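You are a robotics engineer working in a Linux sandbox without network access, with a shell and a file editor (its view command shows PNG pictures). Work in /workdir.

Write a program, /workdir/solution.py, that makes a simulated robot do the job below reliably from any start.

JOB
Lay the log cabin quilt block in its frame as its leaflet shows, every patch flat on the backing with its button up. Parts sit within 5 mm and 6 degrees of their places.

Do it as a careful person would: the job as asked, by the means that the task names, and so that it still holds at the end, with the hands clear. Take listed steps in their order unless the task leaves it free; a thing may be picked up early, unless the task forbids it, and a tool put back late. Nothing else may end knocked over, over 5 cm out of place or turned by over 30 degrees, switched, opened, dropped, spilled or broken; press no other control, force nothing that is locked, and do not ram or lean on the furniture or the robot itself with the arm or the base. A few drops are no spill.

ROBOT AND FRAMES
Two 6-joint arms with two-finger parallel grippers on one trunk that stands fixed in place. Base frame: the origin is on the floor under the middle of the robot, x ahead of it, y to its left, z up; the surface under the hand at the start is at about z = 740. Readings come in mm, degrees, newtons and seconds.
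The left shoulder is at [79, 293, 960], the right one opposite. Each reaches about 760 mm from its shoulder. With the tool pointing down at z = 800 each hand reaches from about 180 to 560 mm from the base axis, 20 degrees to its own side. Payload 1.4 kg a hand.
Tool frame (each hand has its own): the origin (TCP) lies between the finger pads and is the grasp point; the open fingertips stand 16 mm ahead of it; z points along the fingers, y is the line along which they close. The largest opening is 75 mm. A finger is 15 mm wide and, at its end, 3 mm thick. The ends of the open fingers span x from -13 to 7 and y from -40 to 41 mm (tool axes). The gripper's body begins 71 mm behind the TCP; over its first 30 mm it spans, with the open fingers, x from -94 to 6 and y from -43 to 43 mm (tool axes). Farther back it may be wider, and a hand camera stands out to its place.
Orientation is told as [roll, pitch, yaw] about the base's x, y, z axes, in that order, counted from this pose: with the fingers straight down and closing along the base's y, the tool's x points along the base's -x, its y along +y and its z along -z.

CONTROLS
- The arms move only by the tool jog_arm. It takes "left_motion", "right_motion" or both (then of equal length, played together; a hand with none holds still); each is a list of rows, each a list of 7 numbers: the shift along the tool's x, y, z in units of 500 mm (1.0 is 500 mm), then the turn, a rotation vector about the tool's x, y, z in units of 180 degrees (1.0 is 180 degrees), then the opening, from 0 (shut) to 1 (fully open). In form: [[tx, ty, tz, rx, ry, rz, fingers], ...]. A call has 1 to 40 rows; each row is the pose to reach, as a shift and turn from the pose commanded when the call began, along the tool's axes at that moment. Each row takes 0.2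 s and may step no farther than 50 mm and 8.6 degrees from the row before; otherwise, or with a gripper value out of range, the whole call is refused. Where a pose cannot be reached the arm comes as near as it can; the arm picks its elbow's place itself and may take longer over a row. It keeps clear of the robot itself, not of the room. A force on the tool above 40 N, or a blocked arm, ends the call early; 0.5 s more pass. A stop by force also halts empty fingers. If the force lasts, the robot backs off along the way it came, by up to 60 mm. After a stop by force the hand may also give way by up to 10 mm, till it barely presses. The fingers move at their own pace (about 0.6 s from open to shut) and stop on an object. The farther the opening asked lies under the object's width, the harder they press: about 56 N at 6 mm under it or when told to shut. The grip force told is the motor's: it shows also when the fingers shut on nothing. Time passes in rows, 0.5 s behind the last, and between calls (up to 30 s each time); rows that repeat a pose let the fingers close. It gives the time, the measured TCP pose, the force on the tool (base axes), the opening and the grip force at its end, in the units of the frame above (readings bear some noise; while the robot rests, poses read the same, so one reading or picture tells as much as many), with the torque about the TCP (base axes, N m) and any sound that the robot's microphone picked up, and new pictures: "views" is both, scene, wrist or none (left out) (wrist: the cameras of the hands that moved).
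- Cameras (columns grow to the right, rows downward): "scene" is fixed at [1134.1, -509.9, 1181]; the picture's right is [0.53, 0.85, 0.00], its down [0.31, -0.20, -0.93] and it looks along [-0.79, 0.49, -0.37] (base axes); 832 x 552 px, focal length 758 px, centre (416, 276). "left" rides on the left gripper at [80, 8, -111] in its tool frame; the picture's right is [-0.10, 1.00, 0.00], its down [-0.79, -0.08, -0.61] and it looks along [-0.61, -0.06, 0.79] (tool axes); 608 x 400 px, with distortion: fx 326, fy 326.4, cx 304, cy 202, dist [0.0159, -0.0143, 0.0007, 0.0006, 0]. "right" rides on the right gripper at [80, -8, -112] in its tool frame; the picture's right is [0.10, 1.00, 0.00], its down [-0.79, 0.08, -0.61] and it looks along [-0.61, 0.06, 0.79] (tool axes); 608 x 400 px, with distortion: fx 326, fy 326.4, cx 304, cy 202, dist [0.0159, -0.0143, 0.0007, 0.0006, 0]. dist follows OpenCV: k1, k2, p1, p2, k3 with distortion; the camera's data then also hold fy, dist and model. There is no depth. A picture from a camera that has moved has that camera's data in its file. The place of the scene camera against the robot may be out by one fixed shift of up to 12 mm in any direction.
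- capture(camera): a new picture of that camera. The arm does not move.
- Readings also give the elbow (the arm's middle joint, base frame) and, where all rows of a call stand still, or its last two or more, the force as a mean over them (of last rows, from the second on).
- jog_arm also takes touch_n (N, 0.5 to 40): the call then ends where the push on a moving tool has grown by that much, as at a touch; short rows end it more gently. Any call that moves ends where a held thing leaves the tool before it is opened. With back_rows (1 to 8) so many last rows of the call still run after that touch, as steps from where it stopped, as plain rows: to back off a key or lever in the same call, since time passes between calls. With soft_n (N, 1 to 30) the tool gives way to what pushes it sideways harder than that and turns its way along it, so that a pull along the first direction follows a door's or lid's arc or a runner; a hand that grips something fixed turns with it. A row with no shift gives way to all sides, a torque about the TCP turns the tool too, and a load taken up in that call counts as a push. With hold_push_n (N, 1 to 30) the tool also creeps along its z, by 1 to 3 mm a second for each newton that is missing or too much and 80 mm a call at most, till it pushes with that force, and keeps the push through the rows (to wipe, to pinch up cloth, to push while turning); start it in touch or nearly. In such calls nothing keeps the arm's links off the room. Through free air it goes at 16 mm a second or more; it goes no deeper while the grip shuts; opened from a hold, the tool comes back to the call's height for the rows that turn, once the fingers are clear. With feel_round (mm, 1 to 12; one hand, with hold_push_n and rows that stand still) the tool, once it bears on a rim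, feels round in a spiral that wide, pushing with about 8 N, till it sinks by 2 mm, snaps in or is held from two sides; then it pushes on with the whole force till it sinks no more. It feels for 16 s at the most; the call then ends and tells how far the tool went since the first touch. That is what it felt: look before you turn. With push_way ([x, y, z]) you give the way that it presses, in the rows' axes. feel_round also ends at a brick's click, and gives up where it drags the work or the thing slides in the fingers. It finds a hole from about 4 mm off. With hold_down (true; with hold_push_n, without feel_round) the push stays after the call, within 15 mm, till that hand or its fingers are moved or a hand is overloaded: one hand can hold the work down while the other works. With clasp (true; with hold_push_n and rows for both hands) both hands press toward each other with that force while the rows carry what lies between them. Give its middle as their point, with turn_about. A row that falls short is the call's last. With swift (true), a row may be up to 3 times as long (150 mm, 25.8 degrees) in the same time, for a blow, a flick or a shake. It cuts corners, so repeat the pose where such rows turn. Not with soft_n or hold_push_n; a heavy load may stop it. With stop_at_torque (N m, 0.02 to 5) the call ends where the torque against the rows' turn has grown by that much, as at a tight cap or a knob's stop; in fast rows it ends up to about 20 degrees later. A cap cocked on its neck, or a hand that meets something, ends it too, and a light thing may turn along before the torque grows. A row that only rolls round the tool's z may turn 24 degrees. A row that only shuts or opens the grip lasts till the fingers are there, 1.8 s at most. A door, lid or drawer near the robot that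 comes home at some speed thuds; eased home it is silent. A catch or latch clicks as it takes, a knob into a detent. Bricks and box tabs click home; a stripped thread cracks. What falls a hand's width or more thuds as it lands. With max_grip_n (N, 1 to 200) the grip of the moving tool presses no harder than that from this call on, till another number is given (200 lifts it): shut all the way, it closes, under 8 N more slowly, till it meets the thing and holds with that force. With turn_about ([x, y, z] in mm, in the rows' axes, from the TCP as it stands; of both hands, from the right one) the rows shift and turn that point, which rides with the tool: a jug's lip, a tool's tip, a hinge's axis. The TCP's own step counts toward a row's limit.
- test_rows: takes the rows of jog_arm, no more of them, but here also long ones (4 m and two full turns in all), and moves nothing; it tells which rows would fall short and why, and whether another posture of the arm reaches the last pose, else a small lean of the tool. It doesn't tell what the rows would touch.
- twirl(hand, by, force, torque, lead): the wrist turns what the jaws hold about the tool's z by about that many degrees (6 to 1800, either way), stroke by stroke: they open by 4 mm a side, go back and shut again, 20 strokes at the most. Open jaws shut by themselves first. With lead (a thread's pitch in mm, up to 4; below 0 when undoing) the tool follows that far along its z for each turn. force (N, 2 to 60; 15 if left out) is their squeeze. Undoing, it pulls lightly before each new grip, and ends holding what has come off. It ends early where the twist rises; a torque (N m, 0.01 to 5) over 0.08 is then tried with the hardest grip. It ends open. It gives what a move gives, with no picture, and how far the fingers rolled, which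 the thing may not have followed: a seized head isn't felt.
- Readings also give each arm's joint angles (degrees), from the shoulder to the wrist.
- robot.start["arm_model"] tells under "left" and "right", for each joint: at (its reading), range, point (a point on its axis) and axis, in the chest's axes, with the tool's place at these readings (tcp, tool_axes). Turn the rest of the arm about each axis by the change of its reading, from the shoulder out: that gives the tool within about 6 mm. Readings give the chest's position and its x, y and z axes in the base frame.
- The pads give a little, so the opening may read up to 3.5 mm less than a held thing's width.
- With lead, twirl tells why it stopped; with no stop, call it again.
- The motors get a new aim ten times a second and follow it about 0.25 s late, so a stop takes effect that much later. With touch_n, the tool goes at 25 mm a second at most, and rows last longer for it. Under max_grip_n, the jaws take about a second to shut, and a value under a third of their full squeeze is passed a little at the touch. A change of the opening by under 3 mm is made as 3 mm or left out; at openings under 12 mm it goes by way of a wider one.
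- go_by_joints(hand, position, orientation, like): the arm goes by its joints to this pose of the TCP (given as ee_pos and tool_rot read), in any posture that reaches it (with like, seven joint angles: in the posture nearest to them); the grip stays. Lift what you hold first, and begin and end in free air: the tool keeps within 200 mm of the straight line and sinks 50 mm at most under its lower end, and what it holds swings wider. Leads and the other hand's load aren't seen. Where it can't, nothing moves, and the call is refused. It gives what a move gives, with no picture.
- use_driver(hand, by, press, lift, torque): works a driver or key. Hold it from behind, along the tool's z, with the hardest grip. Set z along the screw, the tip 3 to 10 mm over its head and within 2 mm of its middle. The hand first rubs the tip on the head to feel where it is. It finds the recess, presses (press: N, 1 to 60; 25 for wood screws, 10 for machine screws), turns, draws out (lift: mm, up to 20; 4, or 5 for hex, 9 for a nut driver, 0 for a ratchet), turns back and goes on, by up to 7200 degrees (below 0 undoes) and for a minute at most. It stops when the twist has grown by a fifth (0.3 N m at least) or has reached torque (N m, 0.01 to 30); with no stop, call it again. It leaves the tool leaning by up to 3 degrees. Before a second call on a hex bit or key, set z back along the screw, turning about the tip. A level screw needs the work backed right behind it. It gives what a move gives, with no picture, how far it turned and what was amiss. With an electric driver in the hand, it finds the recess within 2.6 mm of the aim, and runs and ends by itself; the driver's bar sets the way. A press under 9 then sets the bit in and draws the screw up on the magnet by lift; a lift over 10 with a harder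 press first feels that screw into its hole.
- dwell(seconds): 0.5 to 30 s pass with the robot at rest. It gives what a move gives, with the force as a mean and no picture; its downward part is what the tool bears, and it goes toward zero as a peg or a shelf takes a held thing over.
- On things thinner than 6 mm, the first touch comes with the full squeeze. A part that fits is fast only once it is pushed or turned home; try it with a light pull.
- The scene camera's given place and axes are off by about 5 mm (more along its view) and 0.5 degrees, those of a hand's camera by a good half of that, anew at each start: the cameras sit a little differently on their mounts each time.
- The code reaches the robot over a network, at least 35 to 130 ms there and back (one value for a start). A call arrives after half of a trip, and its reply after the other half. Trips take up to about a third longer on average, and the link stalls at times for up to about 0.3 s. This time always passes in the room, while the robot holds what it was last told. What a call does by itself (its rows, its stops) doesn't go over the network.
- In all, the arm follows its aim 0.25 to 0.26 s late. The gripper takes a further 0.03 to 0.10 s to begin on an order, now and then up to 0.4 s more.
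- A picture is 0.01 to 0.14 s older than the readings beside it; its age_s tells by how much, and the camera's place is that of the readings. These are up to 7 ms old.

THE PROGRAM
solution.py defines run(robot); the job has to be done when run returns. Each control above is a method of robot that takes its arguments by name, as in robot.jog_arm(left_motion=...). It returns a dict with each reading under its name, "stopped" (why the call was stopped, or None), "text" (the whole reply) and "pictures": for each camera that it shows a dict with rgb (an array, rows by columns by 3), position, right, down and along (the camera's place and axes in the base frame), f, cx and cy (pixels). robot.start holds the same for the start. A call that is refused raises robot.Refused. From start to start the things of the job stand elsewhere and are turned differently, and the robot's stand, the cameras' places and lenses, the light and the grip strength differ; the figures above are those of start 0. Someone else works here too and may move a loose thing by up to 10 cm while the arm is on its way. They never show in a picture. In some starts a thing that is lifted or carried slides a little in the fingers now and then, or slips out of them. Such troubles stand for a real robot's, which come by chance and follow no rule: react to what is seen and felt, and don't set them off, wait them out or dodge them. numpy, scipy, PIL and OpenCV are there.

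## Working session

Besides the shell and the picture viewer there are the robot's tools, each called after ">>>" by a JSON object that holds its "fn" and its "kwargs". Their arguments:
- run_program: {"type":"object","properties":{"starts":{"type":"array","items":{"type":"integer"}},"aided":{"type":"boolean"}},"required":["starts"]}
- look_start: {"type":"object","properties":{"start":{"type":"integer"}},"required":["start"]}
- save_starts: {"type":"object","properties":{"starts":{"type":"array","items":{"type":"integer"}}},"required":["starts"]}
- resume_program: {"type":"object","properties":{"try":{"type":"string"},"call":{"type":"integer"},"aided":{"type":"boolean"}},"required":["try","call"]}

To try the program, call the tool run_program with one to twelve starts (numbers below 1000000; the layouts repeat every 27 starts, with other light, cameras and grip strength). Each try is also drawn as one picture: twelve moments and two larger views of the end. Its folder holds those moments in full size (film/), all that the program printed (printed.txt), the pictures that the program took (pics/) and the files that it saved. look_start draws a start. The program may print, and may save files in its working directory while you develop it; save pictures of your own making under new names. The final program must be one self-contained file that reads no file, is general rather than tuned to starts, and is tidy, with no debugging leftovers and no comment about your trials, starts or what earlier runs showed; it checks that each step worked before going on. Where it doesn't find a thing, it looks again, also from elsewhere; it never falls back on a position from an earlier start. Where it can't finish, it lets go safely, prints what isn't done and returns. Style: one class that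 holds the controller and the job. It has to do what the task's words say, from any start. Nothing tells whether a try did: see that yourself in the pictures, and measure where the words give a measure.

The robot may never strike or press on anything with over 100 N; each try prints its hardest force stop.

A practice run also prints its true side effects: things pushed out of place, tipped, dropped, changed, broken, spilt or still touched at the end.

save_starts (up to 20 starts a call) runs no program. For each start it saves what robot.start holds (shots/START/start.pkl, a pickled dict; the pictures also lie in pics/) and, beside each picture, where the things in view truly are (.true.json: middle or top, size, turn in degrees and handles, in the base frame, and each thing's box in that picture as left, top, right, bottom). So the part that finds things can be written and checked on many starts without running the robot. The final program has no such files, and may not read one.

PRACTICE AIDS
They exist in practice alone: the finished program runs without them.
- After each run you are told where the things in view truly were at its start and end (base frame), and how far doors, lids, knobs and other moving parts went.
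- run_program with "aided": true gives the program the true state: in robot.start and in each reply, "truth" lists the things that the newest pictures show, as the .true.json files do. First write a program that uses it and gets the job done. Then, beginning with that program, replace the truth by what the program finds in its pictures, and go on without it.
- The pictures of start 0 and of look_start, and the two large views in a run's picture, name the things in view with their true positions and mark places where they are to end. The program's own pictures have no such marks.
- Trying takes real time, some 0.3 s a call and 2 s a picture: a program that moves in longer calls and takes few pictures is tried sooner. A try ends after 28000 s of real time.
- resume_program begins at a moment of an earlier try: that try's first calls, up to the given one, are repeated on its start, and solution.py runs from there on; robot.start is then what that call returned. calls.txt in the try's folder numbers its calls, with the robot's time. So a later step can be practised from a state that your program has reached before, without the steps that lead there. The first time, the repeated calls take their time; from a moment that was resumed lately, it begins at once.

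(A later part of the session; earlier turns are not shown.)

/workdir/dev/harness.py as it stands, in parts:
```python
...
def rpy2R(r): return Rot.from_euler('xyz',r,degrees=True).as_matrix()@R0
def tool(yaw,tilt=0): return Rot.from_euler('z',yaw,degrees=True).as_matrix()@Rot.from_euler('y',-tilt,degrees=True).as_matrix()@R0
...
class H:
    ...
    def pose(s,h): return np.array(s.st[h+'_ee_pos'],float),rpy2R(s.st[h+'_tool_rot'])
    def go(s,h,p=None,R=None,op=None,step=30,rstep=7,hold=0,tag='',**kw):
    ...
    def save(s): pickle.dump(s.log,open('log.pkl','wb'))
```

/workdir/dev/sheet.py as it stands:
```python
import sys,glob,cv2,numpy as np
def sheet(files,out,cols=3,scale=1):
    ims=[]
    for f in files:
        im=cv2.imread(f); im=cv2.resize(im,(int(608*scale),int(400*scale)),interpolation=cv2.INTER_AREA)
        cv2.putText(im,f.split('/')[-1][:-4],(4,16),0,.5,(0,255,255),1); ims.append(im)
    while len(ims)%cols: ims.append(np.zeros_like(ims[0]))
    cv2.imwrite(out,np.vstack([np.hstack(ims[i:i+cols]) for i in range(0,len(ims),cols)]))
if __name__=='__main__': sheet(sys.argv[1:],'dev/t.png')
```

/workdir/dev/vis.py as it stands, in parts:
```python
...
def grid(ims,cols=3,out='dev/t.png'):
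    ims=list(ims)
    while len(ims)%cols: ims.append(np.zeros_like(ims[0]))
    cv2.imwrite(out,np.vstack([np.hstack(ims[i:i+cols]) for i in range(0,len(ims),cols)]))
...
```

View /workdir/dev/t.png

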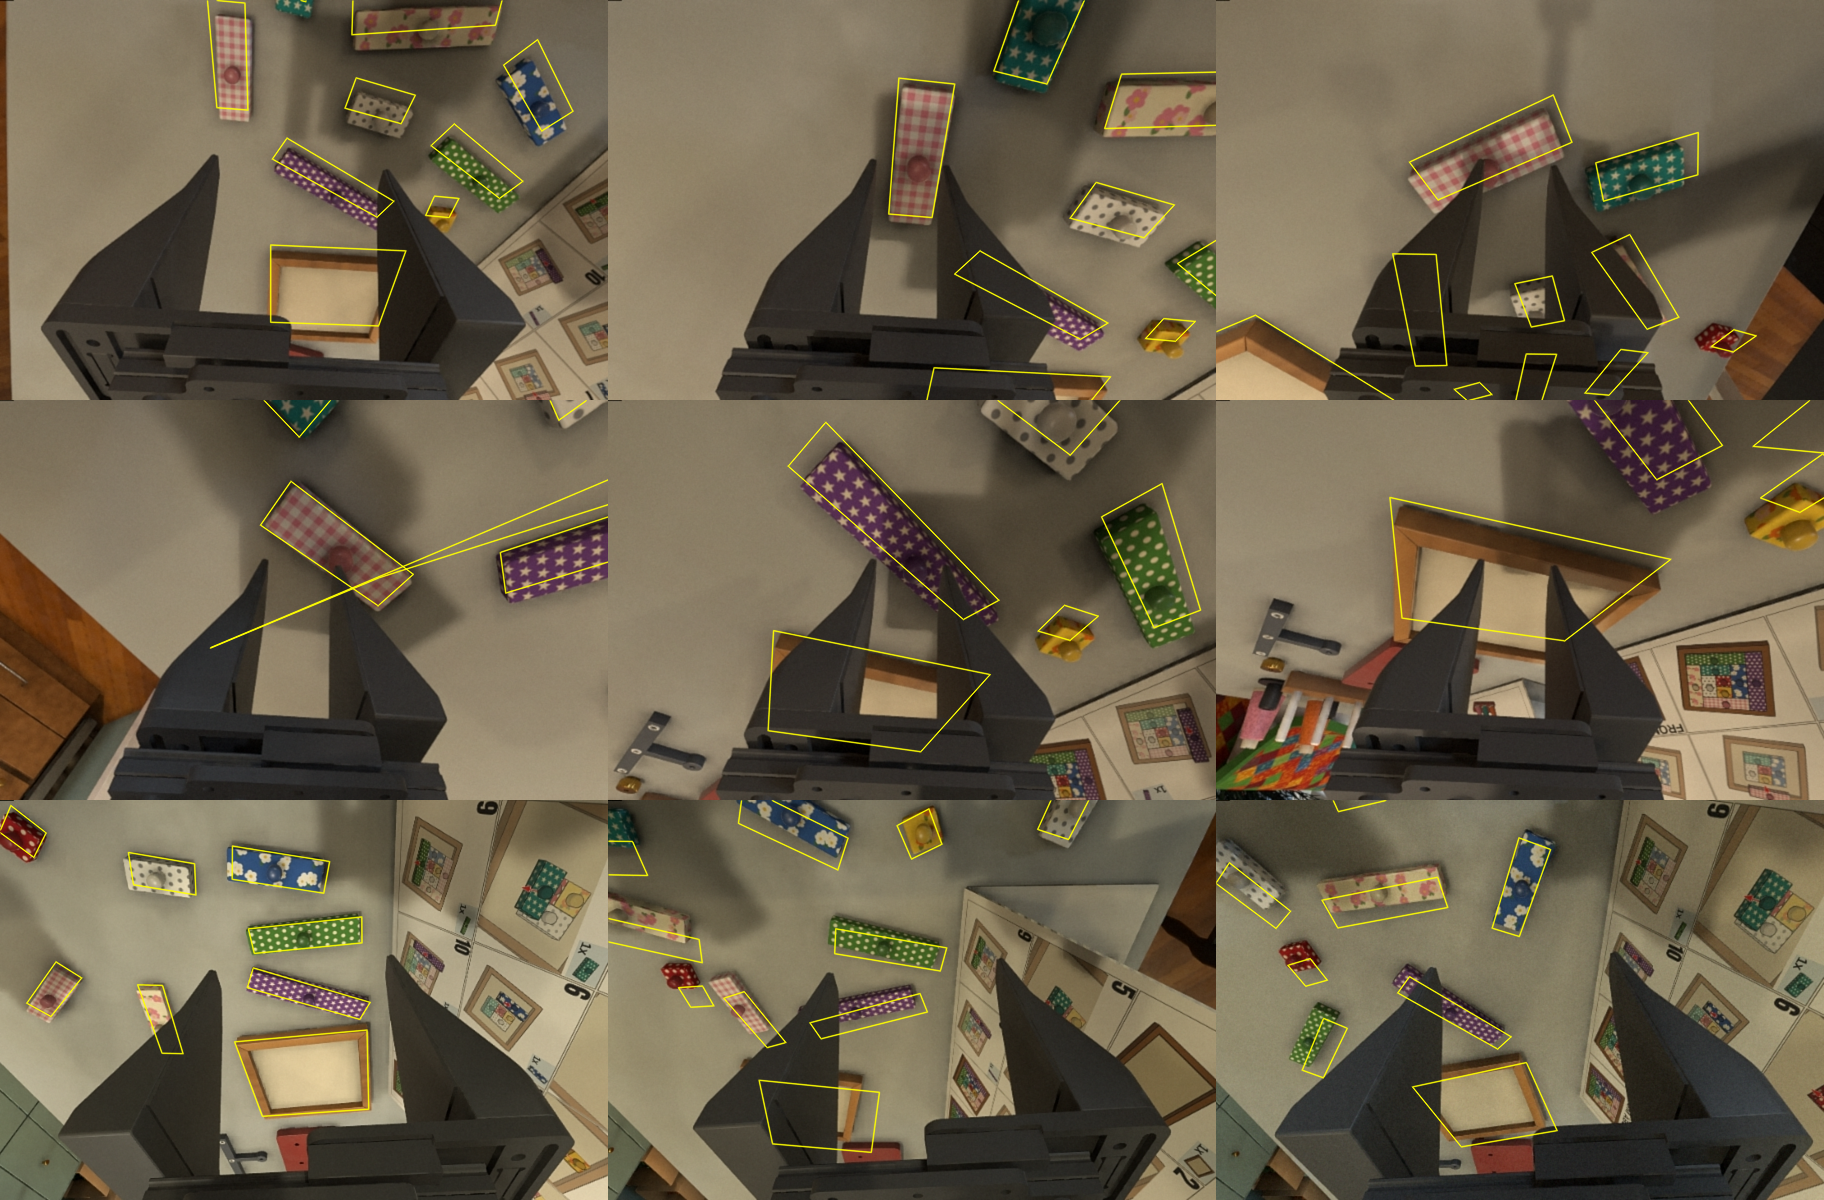

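```bash
cd /workdir; cat dev/harness.py > solution.py; cat >> solution.py <<'E'
def run(robot):
    h=H(robot); A='right'
    try:
        h.go(A,[400,-120,860],tool(22,20),op=.5,tag='s1')
        h.go(A,[560,-50,820],tool(22,38),tag='s2',views='both')
        h.go(A,[606,-32,795],tool(22,38),tag='s3',views='both')
        r=h.go(A,[606,-32,750],step=3,touch_n=6,tag='touch',views='both'); print(r['text'])
        h.go(A,hold=2,tag='still')
        p=h.pose(A)[0]; h.cmd[A]=h.pose(A)
        h.go(A,p+[0,0,4],tag='up')
        h.go(A,op=0,hold=3,tag='close',views='both')
        p=h.cmd[A][0]
        h.go(A,p+[0,-110,0],step=10,tag='drag',views='both')
        h.go(A,p+[-70,-220,0],tool(5,38),step=10,tag='drag',views='both')
        h.go(A,op=.5,hold=3,tag='open',views='wrist')
        h.go(A,p+[-70,-220,60],tag='up',views='wrist')
        h.go(A,[405,-160,860],tool(21,0),tag='p1',views='wrist')
        h.go(A,[405,-160,800],tool(21,0),op=.35,tag='p1',views='wrist')
        r=h.go(A,[405,-160,755],step=3,touch_n=4,tag='touch',views='both')
        p=h.pose(A)[0]; h.cmd[A]=h.pose(A)
        h.go(A,p+[0,0,4],tag='up')
        h.go(A,op=0,hold=3,tag='close',views='both')
        h.go(A,p+[0,0,44],tag='up',views='both')
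        h.go(A,p+[0,0,44],tool(100),tag='turn',views='both')
        h.go(A,p+[0,0,0],step=3,touch_n=4,tag='down',views='both')
        h.go(A,op=.35,hold=3,tag='open',views='wrist')
        h.go(A,p+[0,0,80],tag='up',views='wrist')
    finally: h.save()
E
```

```text
(no output)
```

>>> {"fn": "run_program", "kwargs": {"starts": [0], "aided": true}}

```text
start 0: the program ran to its end; ended at 35 s after 21 calls; force stops 0; side effects: none; picture: runs/007_start0/film.png
truly, at the start (base frame, mm): quilt block frame middle [649.0, 75.0, 749.0], turned 22.0 degrees; square patch middle [191.0, 66.0, 753.0], turned -28.0 degrees; square patch middle [456.0, 123.0, 753.0], turned 19.0 degrees; strip patch middle [379.0, -18.0, 753.0], turned 10.0 degrees; strip patch middle [310.0, -140.0, 753.0], turned 104.0 degrees; strip patch middle [304.0, 111.0, 753.0], turned -20.0 degrees; strip patch middle [405.0, -160.0, 753.0], turned -69.0 degrees; strip patch middle [298.0, -27.0, 753.0], turned 29.0 degrees; strip patch middle [391.0, 119.0, 753.0], turned -10.0 degrees; strip patch middle [478.0, -11.0, 753.0], turned -8.0 degrees; quilt block leaflet middle [502.0, 321.0, 873.0], turned 0.0 degrees
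truly, at the end (base frame, mm): quilt block frame middle [649.0, 75.0, 749.0], turned 22.0 degrees; square patch middle [191.0, 66.0, 753.0], turned -28.0 degrees; square patch middle [456.0, 123.0, 753.0], turned 19.0 degrees; strip patch middle [379.0, -18.0, 753.0], turned 10.0 degrees; strip patch middle [310.0, -140.0, 753.0], turned 104.0 degrees; strip patch middle [304.0, 111.0, 753.0], turned -20.0 degrees; strip patch middle [405.0, -160.0, 753.0], turned -69.0 degrees; strip patch middle [298.0, -27.0, 753.0], turned 29.0 degrees; strip patch middle [391.0, 119.0, 753.0], turned -10.0 degrees; strip patch middle [478.0, -11.0, 753.0], turned -8.0 degrees; quilt block leaflet middle [502.0, 321.0, 873.0], turned 0.0 degrees
0, 1.0]]
stopped in row 3 (right hand): the force on the tool changed by as much as was asked; the commanded pose now lies on the row's line, as far along as the tool got
still t 7.2 cmd [604.8 -29.1 792.8] err [-0.8 -0.4 -1.4] rot [-0.07  0.19 -0.  ] F [0.4, 1.2, -1.1] op 38.0 0.0 None
up t 8.1 cmd [604.  -29.5 795.4] err [-1.2 -1.  -4.2] rot [-0.18  0.25 -0.06] F [-0.2, 1.0, 0.3] op 38.0 0.0 None
close t 9.8 cmd [604.  -29.5 795.4] err [-0.2 -0.7 -2.2] rot [-0.29  0.1   0.32] F [1.6, 0.6, -0.9] op 0.0 43.0 None
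drag t 12.8 cmd [ 604.  -139.5  795.4] err [-0.3 -2.1 -0.8] rot [-0.22  0.13  0.28] F [6.2, 2.1, -1.0] op 0.0 42.9 None
drag t 16.4 cmd [ 534.  -249.5  795.4] err [ 3.1 -1.5  1.6] rot [0.04 0.41 0.66] F [4.6, 0.5, -1.9] op 0.0 43.2 None
open t 18.1 cmd [ 534.  -249.5  795.4] err [ 2.7 -1.7  1.5] rot [-0.27  0.38  0.52] F [2.1, -0.4, -0.4] op 38.0 0.2 None
up t 19.3 cmd [ 534.  -249.5  855.4] err [ 1.9 -0.7 -1.5] rot [-0.27  0.38  0.52] F [6.0, 0.8, -1.8] op 38.0 0.0 None
p1 t 21.2 cmd [ 405. -160.  860.] err [ 2.  -5.5  4.3] rot [-0.24 -0.2   0.2 ] F [-5.3, -2.8, -0.6] op 38.0 0.0 None
p1 t 22.2 cmd [ 405. -160.  800.] err [ 4.2 -3.2  6.7] rot [-0.16 -0.7   0.3 ] F [-0.6, 0.2, 1.5] op 26.1 0.0 None
[]
touch t 24.1 cmd [ 405. -160.  755.] err [ 2.7 -2.9 37.6] rot [-0.37 -0.14  0.3 ] F [-1.0, -0.8, -0.7] op 26.1 0.0 stopped in row 6 (right hand): the force on the tool changed by as much as was asked; the commanded pose now lies on the row's line, as far along as the tool got
up t 25.0 cmd [ 407.7 -162.9  796.6] err [-0.9 -1.  -2.6] rot [-0.11  0.28 -0.1 ] F [0.3, 0.0, -2.8] op 26.1 0.1 None
close t 26.7 cmd [ 407.7 -162.9  796.6] err [-0.8 -1.1 -2.4] rot [ 0.08  0.35 -0.1 ] F [-1.0, -0.3, -0.7] op 0.0 42.9 None
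up t 27.8 cmd [ 407.7 -162.9  836.6] err [-1.4 -1.2 -2. ] rot [ 0.08  0.35 -0.1 ] F [0.3, 0.4, -0.5] op 0.0 43.7 None
turn t 30.9 cmd [ 407.7 -162.9  836.6] err [-1.4 -1.  -0.9] rot [-0.02  0.1  -0.7 ] F [3.2, 1.9, 0.3] op 0.0 42.8 None
[]
down t 31.7 cmd [ 407.7 -162.9  792.6] err [-1.5 -2.  42.7] rot [ 0.13  0.43 -0.6 ] F [-2.1, 0.0, -0.2] op 0.0 43.1 stopped in row 1 (right hand): the force on the tool changed by as much as was asked; the commanded pose now lies on the row's line, as far along as the tool got
open t 33.4 cmd [ 406.2 -164.9  835.3] err [1.2 1.  0. ] rot [ 0.25 -0.26  0.3 ] F [0.3, -1.2, 0.0] op 26.1 0.1 None
up t 34.5 cmd [ 407.7 -162.9  872.6] err [-0.2 -0.5 -0.9] rot [ 0.  -0.   0.3] F [-3.5, -1.3, -1.1] op 26.1 0.0 None
```

```bash
cd /workdir; d=$(ls -d runs/*|tail -1); grep -v '^left_\|^right_\|^chest' $d/printed.txt | cut -c1-200; python3 dev/sheet.py $(ls $d/pics/*right.png | sed -n '3p;4p;5p;7p;11p;12p;13p;14p;15p')
```

```text
s1 t 1.6 cmd [ 400. -120.  860.] err [-1.6  3.   0.1] rot [-0.05 -0.13 -0.03] F [-0.1, 1.1, 0.4] op 38.0 0.1 None
s2 t 3.5 cmd [560. -50. 820.] err [-2.2  3.   0.2] rot [ 0.26  0.21 -0.05] F [-7.9, -3.2, 0.9] op 38.0 0.2 None
s3 t 4.6 cmd [606. -32. 795.] err [-1.9  3.9 -0.5] rot [ 0.22 -0.13 -0.18] F [-9.5, -3.6, -0.2] op 38.0 0.1 None
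[]
touch t 6.0 cmd [606. -32. 750.] err [-1.2  2.9 42.8] rot [ 0.18 -0.03 -0.18] F [4.7, 2.5, 0.4] op 38.0 0.0 stopped in row 3 (right hand): the force on the tool changed by as much as was asked; the co
clock: 6.0
right joints allow a turn about the tool's z of: [110.0, -120.0]
stopped in row 3 (right hand): the force on the tool changed by as much as was asked; the commanded pose now lies on the row's line, as far along as the tool got
still t 7.2 cmd [604.8 -29.1 792.8] err [-0.8 -0.4 -1.4] rot [-0.07  0.19 -0.  ] F [0.4, 1.2, -1.1] op 38.0 0.0 None
up t 8.1 cmd [604.  -29.5 795.4] err [-1.2 -1.  -4.2] rot [-0.18  0.25 -0.06] F [-0.2, 1.0, 0.3] op 38.0 0.0 None
close t 9.8 cmd [604.  -29.5 795.4] err [-0.2 -0.7 -2.2] rot [-0.29  0.1   0.32] F [1.6, 0.6, -0.9] op 0.0 43.0 None
drag t 12.8 cmd [ 604.  -139.5  795.4] err [-0.3 -2.1 -0.8] rot [-0.22  0.13  0.28] F [6.2, 2.1, -1.0] op 0.0 42.9 None
drag t 16.4 cmd [ 534.  -249.5  795.4] err [ 3.1 -1.5  1.6] rot [0.04 0.41 0.66] F [4.6, 0.5, -1.9] op 0.0 43.2 None
open t 18.1 cmd [ 534.  -249.5  795.4] err [ 2.7 -1.7  1.5] rot [-0.27  0.38  0.52] F [2.1, -0.4, -0.4] op 38.0 0.2 None
up t 19.3 cmd [ 534.  -249.5  855.4] err [ 1.9 -0.7 -1.5] rot [-0.27  0.38  0.52] F [6.0, 0.8, -1.8] op 38.0 0.0 None
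p1 t 21.2 cmd [ 405. -160.  860.] err [ 2.  -5.5  4.3] rot [-0.24 -0.2   0.2 ] F [-5.3, -2.8, -0.6] op 38.0 0.0 None
p1 t 22.2 cmd [ 405. -160.  800.] err [ 4.2 -3.2  6.7] rot [-0.16 -0.7   0.3 ] F [-0.6, 0.2, 1.5] op 26.1 0.0 None
[]
touch t 24.1 cmd [ 405. -160.  755.] err [ 2.7 -2.9 37.6] rot [-0.37 -0.14  0.3 ] F [-1.0, -0.8, -0.7] op 26.1 0.0 stopped in row 6 (right hand): the force on the tool changed by as much as was asked;
up t 25.0 cmd [ 407.7 -162.9  796.6] err [-0.9 -1.  -2.6] rot [-0.11  0.28 -0.1 ] F [0.3, 0.0, -2.8] op 26.1 0.1 None
close t 26.7 cmd [ 407.7 -162.9  796.6] err [-0.8 -1.1 -2.4] rot [ 0.08  0.35 -0.1 ] F [-1.0, -0.3, -0.7] op 0.0 42.9 None
up t 27.8 cmd [ 407.7 -162.9  836.6] err [-1.4 -1.2 -2. ] rot [ 0.08  0.35 -0.1 ] F [0.3, 0.4, -0.5] op 0.0 43.7 None
turn t 30.9 cmd [ 407.7 -162.9  836.6] err [-1.4 -1.  -0.9] rot [-0.02  0.1  -0.7 ] F [3.2, 1.9, 0.3] op 0.0 42.8 None
[]
down t 31.7 cmd [ 407.7 -162.9  792.6] err [-1.5 -2.  42.7] rot [ 0.13  0.43 -0.6 ] F [-2.1, 0.0, -0.2] op 0.0 43.1 stopped in row 1 (right hand): the force on the tool changed by as much as was asked
open t 33.4 cmd [ 406.2 -164.9  835.3] err [1.2 1.  0. ] rot [ 0.25 -0.26  0.3 ] F [0.3, -1.2, 0.0] op 26.1 0.1 None
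up t 34.5 cmd [ 407.7 -162.9  872.6] err [-0.2 -0.5 -0.9] rot [ 0.  -0.   0.3] F [-3.5, -1.3, -1.1] op 26.1 0.0 None
```

View /workdir/dev/t.png

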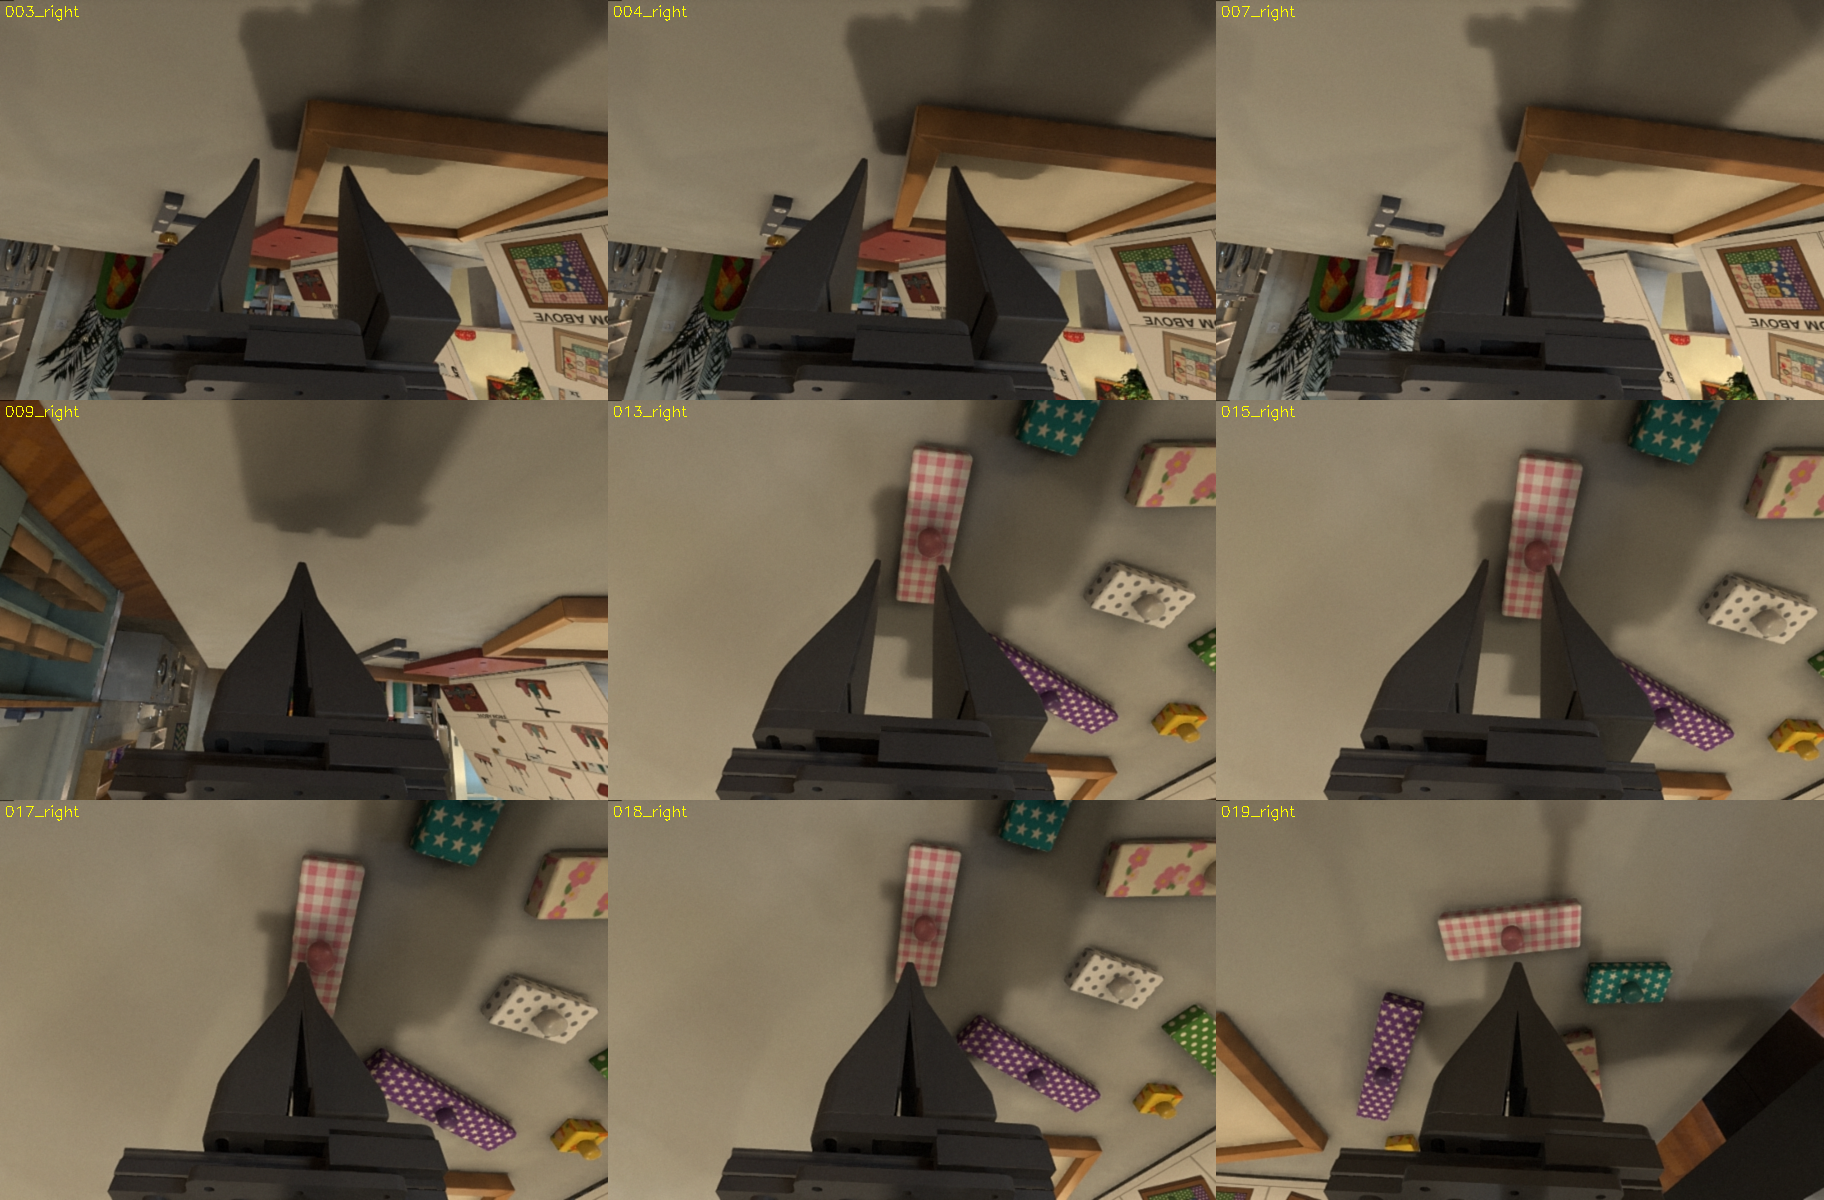

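```bash
cd /workdir; cat dev/harness.py > solution.py; cat >> solution.py <<'E'
def run(robot):
    h=H(robot); A='right'
    try:
        def look(A,x,y,yaw,z=800,back=55):
            a=np.radians(yaw)
            h.go(A,[x+back*np.cos(a),y+back*np.sin(a),z],tool(yaw),tag='tex',views='wrist')
        h.go(A,[380,-120,860],tool(22,0),op=.5,tag='s1')
        for x,y,yaw in [(405,-160,111),(405,-160,-69),(405,-160,21),(310,-140,104),(310,-140,-60),(310,-140,14),(298,-27,29),(298,-27,110),(298,-27,-50),(379,-18,10),(379,-18,100),(379,-18,-50),(478,-11,-8),(478,-11,-50),(478,-11,120)]:
            look(A,x,y,yaw,back=55 if x<450 else 5)
        h.go(A,[400,-120,860],tool(22,20),op=.5,tag='s1')
        h.go(A,[560,-50,820],tool(22,38),tag='s2')
        h.go(A,[612,-30,790],tool(22,38),tag='s3',views='wrist')
        h.go(A,[612,-30,763],step=5,tag='down',views='both')
        h.go(A,op=0,hold=3,tag='close',views='both')
        p=h.cmd[A][0]
        h.go(A,p+[0,-110,0],step=10,tag='drag',views='both')
        h.go(A,p+[-70,-220,0],tool(5,38),step=10,tag='drag',views='both')
        h.go(A,op=.5,hold=3,tag='open',views='wrist')
        h.go(A,p+[-70,-220,60],tag='up',views='wrist')
        h.go(A,[405,-160,860],tool(21,0),tag='p1')
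        h.go(A,[405,-160,800],tool(21,0),op=.35,tag='p1')
        h.go(A,[403,-157,768],step=5,tag='down',views='both')
        p=h.cmd[A][0]
        h.go(A,op=0,hold=3,tag='close',views='both')
        h.go(A,p+[0,0,44],tag='up',views='both')
        h.go(A,p+[0,0,44],tool(100),tag='turn',views='wrist')
        h.go(A,p+[0,0,0],step=5,tag='down',views='wrist')
        h.go(A,op=.35,hold=3,tag='open',views='wrist')
        h.go(A,p+[0,0,80],tag='up',views='wrist')
        h.go(A,[300,-300,900],tool(0),tag='away')
        A='left'
        h.go(A,[330,100,860],tool(-20,0),op=.5,tag='s1')
        for x,y,yaw in [(391,119,-10),(391,119,-100),(456,123,-71),(456,123,-20),(304,111,-20),(304,111,-110),(304,111,50),(191,66,-28),(191,66,10)]:
            look(A,x,y,yaw,back=55 if x>200 else 70)
    finally: h.save()
E
```

```text
(no output)
```

>>> {"fn": "run_program", "kwargs": {"starts": [0], "aided": true}}

```text
start 0: the program ran to its end; ended at 110 s after 45 calls; force stops 0; side effects: none; picture: runs/008_start0/film.png
truly, at the start (base frame, mm): quilt block frame middle [649.0, 75.0, 749.0], turned 22.0 degrees; square patch middle [191.0, 66.0, 753.0], turned -28.0 degrees; square patch middle [456.0, 123.0, 753.0], turned 19.0 degrees; strip patch middle [379.0, -18.0, 753.0], turned 10.0 degrees; strip patch middle [310.0, -140.0, 753.0], turned 104.0 degrees; strip patch middle [304.0, 111.0, 753.0], turned -20.0 degrees; strip patch middle [405.0, -160.0, 753.0], turned -69.0 degrees; strip patch middle [298.0, -27.0, 753.0], turned 29.0 degrees; strip patch middle [391.0, 119.0, 753.0], turned -10.0 degrees; strip patch middle [478.0, -11.0, 753.0], turned -8.0 degrees; quilt block leaflet middle [502.0, 321.0, 873.0], turned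 0.0 degrees
truly, at the end (base frame, mm): quilt block frame middle [611.0, -149.0, 749.0], turned 8.0 degrees; square patch middle [191.0, 66.0, 753.0], turned -28.0 degrees; square patch middle [456.0, 123.0, 753.0], turned 19.0 degrees; strip patch middle [379.0, -18.0, 753.0], turned 10.0 degrees; strip patch middle [310.0, -140.0, 753.0], turned 104.0 degrees; strip patch middle [304.0, 111.0, 753.0], turned -20.0 degrees; strip patch middle [411.0, -161.0, 753.0], turned -70.0 degrees; strip patch middle [298.0, -27.0, 753.0], turned 29.0 degrees; strip patch middle [391.0, 119.0, 753.0], turned -10.0 degrees; strip patch middle [478.0, -11.0, 753.0], turned -8.0 degrees; quilt block leaflet middle [502.0, 321.0, 873.0], turned 0.0 degrees
.1 None
up t 64.3 cmd [ 542. -250.  823.] err [-3.3  0.1 -3.7] rot [-0.02  1.1   0.76] F [-0.6, 0.5, -1.7] op 37.3 0.2 None
p1 t 66.2 cmd [ 405. -160.  860.] err [ 0.3 -3.5  0.5] rot [-0.68  0.38  0.4 ] F [-5.8, -2.4, -0.4] op 37.3 0.0 None
p1 t 67.3 cmd [ 405. -160.  800.] err [-0.5 -3.5  3.3] rot [-0.4   0.49  0.2 ] F [-4.6, -1.6, 0.7] op 26.1 0.1 None
down t 69.3 cmd [ 403. -157.  768.] err [ 0.6 -4.6 12.5] rot [-0.33  0.3   0.3 ] F [1.1, -0.9, 5.3] op 26.1 0.0 None
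close t 71.0 cmd [ 403. -157.  768.] err [-0.1 -3.  12.7] rot [-0.15 -0.17  0.3 ] F [-0.7, 0.0, 4.3] op 0.0 41.5 None
up t 72.1 cmd [ 403. -157.  812.] err [-6.2 -5.8 -3.8] rot [-0.58  0.95  0.3 ] F [-0.5, -0.5, -2.2] op 0.0 41.5 None
turn t 75.2 cmd [ 403. -157.  812.] err [-2.  -3.9 -2.2] rot [-0.48  1.03 -0.2 ] F [3.1, 2.2, -1.1] op 0.0 41.7 None
down t 77.6 cmd [ 403. -157.  768.] err [ 0.6 -1.6 14.5] rot [-0.1  -0.02  0.  ] F [-0.2, 0.7, 8.5] op 0.0 42.1 None
open t 79.3 cmd [ 403. -157.  768.] err [-4.5 -4.8 15.3] rot [-0.92  1.16  0.09] F [-2.0, -0.3, 7.9] op 25.7 0.0 None
up t 80.6 cmd [ 403. -157.  848.] err [-2.1 -2.8 -3.4] rot [-0.75  0.78  0.3 ] F [-2.1, -1.7, -0.8] op 26.1 0.1 None
away t 84.3 cmd [ 300. -300.  900.] err [ 0.5 -2.6  0.1] rot [-0.5  0.6  0.8] F [1.3, 0.0, 0.2] op 26.1 0.2 None
s1 t 86.0 cmd [330. 100. 860.] err [1.  1.1 3.2] rot [-0.22 -0.03  0.5 ] F [0.7, 0.2, 1.1] op 38.0 0.0 None
tex t 87.6 cmd [445.16 109.45 800.  ] err [ 0.64 -3.55  1.1 ] rot [-0.05 -0.3  -0.6 ] F [-7.3, 5.2, 0.7] op 38.0 0.0 None
tex t 90.9 cmd [381.45  64.84 800.  ] err [-0.25  1.36 -2.5 ] rot [0.05 0.3  0.3 ] F [2.8, -2.2, -1.3] op 38.0 0.1 None
tex t 92.6 cmd [473.91  71.   800.  ] err [-2.31 -0.6   2.8 ] rot [-0.22 -0.29 -0.3 ] F [-8.7, 4.6, 0.2] op 38.0 0.2 None
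tex t 94.8 cmd [507.68 104.19 800.  ] err [-0.58 -0.39  2.3 ] rot [-0.43 -0.59 -0.5 ] F [-1.4, 0.7, 0.1] op 38.0 0.1 None
tex t 96.7 cmd [355.68  92.19 800.  ] err [-2.18  0.61 -3.3 ] rot [-0.17  0.7  -0.2 ] F [4.5, -2.0, -1.5] op 38.0 0.0 None
tex t 100.0 cmd [285.19  59.32 800.  ] err [ 0.01  1.58 -1.3 ] rot [0.1  0.28 0.4 ] F [1.6, -1.1, -1.7] op 38.0 0.1 None
tex t 105.3 cmd [339.35 153.13 800.  ] err [-1.85 -1.23 -2.4 ] rot [ 0.19  0.23 -0.4 ] F [1.4, -1.2, -0.6] op 38.0 0.1 None
tex t 108.3 cmd [252.81  33.14 800.  ] err [ 0.89 -2.14  0.6 ] rot [-0.32 -0.17  0.4 ] F [2.7, -2.5, 0.0] op 38.0 0.0 None
tex t 110.2 cmd [259.94  78.16 800.  ] err [-1.54  0.14 -1.4 ] rot [ 0.2   0.03 -0.4 ] F [2.5, -2.4, -0.3] op 38.0 0.0 None
```

```bash
cd /workdir; d=runs/008_start0; sed -n '18,27p' $d/printed.txt | cut -c1-150; ls $d/pics/*.png | xargs -n1 basename | tr '\n' ' '; python3 dev/sheet.py $(ls $d/pics/*right.png | sed -n '17p;18p;19p;21p;24p;25p')
```

```text
tex t 44.4 cmd [481.21 -14.83 800.  ] err [-6.31  4.73 -5.8 ] rot [-0.5   0.89  1.2 ] F [-5.4, -2.3, -1.1] op 38.0 0.1 None
['right hand out of reach, approached as far as the arm can: row 4 (row 4: joint 4 at its end (1 is at the shoulder); short by 1.0 mm and 6.0 degrees)
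tex t 45.8 cmd [475.5   -6.67 800.  ] err [ 2.2  -2.33 -0.4 ] rot [   0.28    0.1  -148.  ] F [-0.8, -0.4, 0.8] op 38.0 0.1 None
s1 t 48.1 cmd [ 400. -120.  860.] err [-0.1  0.1 -2. ] rot [-0.85  0.84  0.13] F [4.6, 2.8, -0.1] op 38.0 0.1 None
s2 t 50.0 cmd [560. -50. 820.] err [-2.6 -2.   2.3] rot [-0.08  0.62  0.32] F [-7.8, -3.8, 0.4] op 38.0 0.1 None
s3 t 51.3 cmd [612. -30. 790.] err [-2.8  0.3 -0.2] rot [-0.04  0.09  0.2 ] F [-7.8, -4.3, 1.1] op 38.0 0.0 None
down t 53.1 cmd [612. -30. 763.] err [ 2.4  3.4 12. ] rot [ 0.56 -0.96  0.22] F [-0.6, -0.7, 1.6] op 38.0 0.1 None
close t 54.8 cmd [612. -30. 763.] err [ 0.9  6.5 11.9] rot [ 1.57 -0.56  0.6 ] F [-1.7, -0.1, 1.0] op 13.2 55.9 None
drag t 57.9 cmd [ 612. -140.  763.] err [ 3.4 15.4 10.5] rot [ 1.56 -1.52  1.69] F [-3.1, 1.6, 2.9] op 13.2 55.9 None
drag t 61.4 cmd [ 542. -250.  763.] err [10.5  9.7  9.7] rot [ 1.07 -2.11  1.99] F [3.3, 3.0, 1.0] op 13.2 55.9 None
000_left.png 000_right.png 000_scene.png 002_right.png 003_right.png 005_right.png 006_right.png 008_right.png 010_right.png 011_right.png 012_right.png 014_right.png 015_right.png 017_right.png 018_right.png 020_right.png 021_right.png 022_right.png 026_right.png 028_right.png 028_scene.png 029_right.png 029_scene.png 030_right.png 030_scene.png 031_right.png 031_scene.png 032_right.png 033_right.png 037_right.png 037_scene.png 038_right.png 038_scene.png 039_right.png 039_scene.png 040_right.png 041_right.png 043_right.png 044_right.png 048_left.png 049_left.png 051_left.png 052_left.png 053_left.png 055_left.png 056_left.png 058_left.png 059_left.png 
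```

View /workdir/dev/t.png

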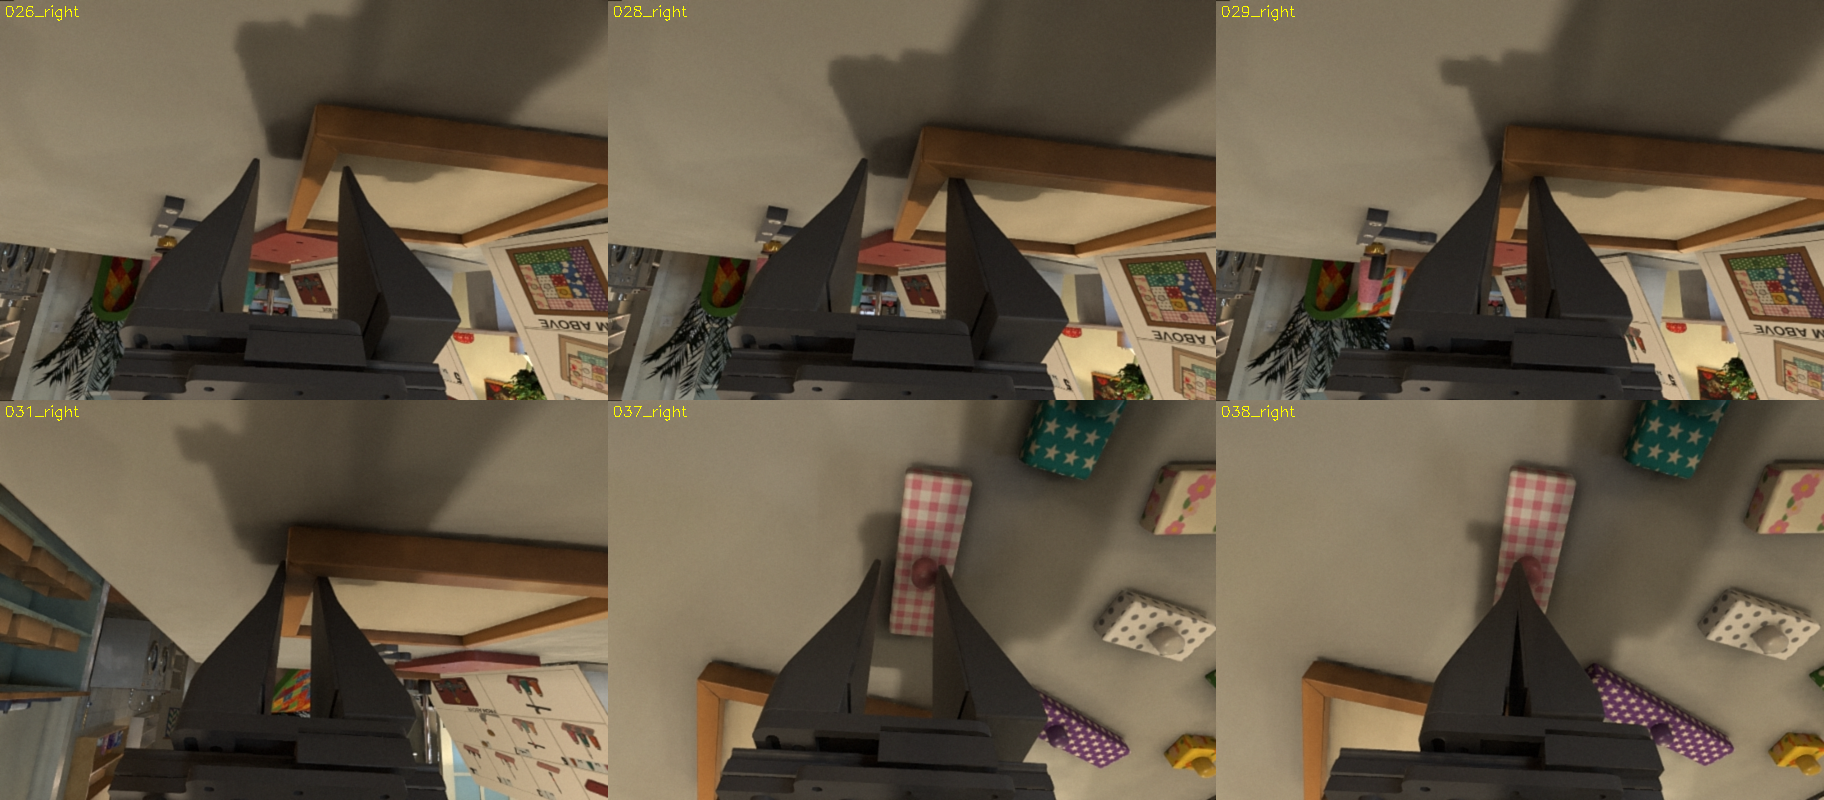

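```bash
cd /workdir
python3 -c "
import sys; sys.path.insert(0,'dev')
from vis import *
from kin import *
np.set_printoptions(precision=1,suppress=True,linewidth=200)
ims=[]
for run,f in ((6,'005'),(8,'002'),(7,'019')):
    im=cv2.imread(f'runs/00{run}_start0/pics/{f}_right.png')
    im=np.uint8(255*(im/255.)**.6)
    im=cv2.resize(im[140:400,20:560],None,fx=2,fy=2,interpolation=cv2.INTER_CUBIC)
    for x in range(50,560,50): cv2.line(im,((x-20)*2,0),((x-20)*2,520),(255,255,0),1); cv2.putText(im,str(x),((x-20)*2+2,12),0,.4,(0,0,255))
    for y in range(150,400,50): cv2.line(im,(0,(y-140)*2),(1080,(y-140)*2),(255,255,0),1); cv2.putText(im,str(y),(2,(y-140)*2+12),0,.4,(0,0,255))
    ims.append(im)
grid(ims,1)
for s in range(0,12):
  d=pickle.load(open(f'shots/{s}/start.pkl','rb'))
  for h in ('left','right'):
    p=d['pictures'][h]; R=rpy2R(d[h+'_tool_rot'])
    print(s,h,R.T@(p['position']-d[h+'_ee_pos']),R.T@p['along']*100,p['f'],p['cx'],p['cy'],p.get('dist',[0,0])[0],p['rgb'].shape[:2],end=' | ')
  print()
"
```

```text
0 left [  81.6    7.5 -111.3] [-61.  -6.  79.] 326.0 304.0 202.0 0.0159 (400, 608) | 0 right [  79.8   -9.3 -112.5] [-60.9   6.   79.1] 326.0 304.0 202.0 0.0159 (400, 608) | 
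1 left [  81.5    7.5 -111.2] [-60.9  -5.9  79.1] 326.0 304.0 202.0 0.0159 (400, 608) | 1 right [  79.9   -9.6 -112.2] [-60.8   6.   79.1] 326.0 304.0 202.0 0.0159 (400, 608) | 
2 left [  81.3    7.4 -111.4] [-60.9  -5.9  79.1] 326.0 304.0 202.0 0.0159 (400, 608) | 2 right [  80.1   -9.4 -112.4] [-61.    5.9  79. ] 326.0 304.0 202.0 0.0159 (400, 608) | 
3 left [  81.6    7.5 -111.4] [-60.8  -6.   79.1] 326.0 304.0 202.0 0.0159 (400, 608) | 3 right [  80.2   -9.3 -112.4] [-60.9   5.9  79.1] 326.0 304.0 202.0 0.0159 (400, 608) | 
4 left [  81.4    7.6 -111.6] [-60.9  -5.8  79.1] 326.0 304.0 202.0 0.0159 (400, 608) | 4 right [  79.9   -9.2 -112.6] [-60.9   6.1  79.1] 326.0 304.0 202.0 0.0159 (400, 608) | 
5 left [  81.5    7.5 -111.6] [-60.9  -6.   79.1] 326.0 304.0 202.0 0.0159 (400, 608) | 5 right [  80.    -9.5 -112.2] [-61.    5.9  79. ] 326.0 304.0 202.0 0.0159 (400, 608) | 
6 left [  81.4    7.6 -111.4] [-61.  -6.  79.] 326.0 304.0 202.0 0.0159 (400, 608) | 6 right [  80.2   -9.4 -112.2] [-61.1   5.9  78.9] 326.0 304.0 202.0 0.0159 (400, 608) | 
7 left [  81.5    7.6 -111.4] [-60.9  -5.9  79.1] 326.0 304.0 202.0 0.0159 (400, 608) | 7 right [  79.6   -9.4 -112.2] [-60.8   6.   79.1] 326.0 304.0 202.0 0.0159 (400, 608) | 
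8 left [  81.6    7.6 -111.6] [-60.9  -6.   79.1] 326.0 304.0 202.0 0.0159 (400, 608) | 8 right [  79.8   -9.4 -112.3] [-60.9   5.9  79.1] 326.0 304.0 202.0 0.0159 (400, 608) | 
9 left [  81.8    7.5 -111.2] [-60.9  -5.9  79.1] 326.0 304.0 202.0 0.0159 (400, 608) | 9 right [  79.9   -9.7 -112.3] [-60.9   6.   79.1] 326.0 304.0 202.0 0.0159 (400, 608) | 
10 left [  81.     7.6 -110.6] [-61.   -6.2  79. ] 326.0 304.0 202.0 0.0159 (400, 608) | 10 right [  79.5   -9.1 -112.4] [-60.9   5.7  79.1] 326.0 304.0 202.0 0.0159 (400, 608) | 
11 left [  81.5    7.8 -111.6] [-60.9  -6.   79.1] 326.0 304.0 202.0 0.0159 (400, 608) | 11 right [  79.8   -9.5 -112.5] [-60.9   5.9  79.1] 326.0 304.0 202.0 0.0159 (400, 608) | 
```

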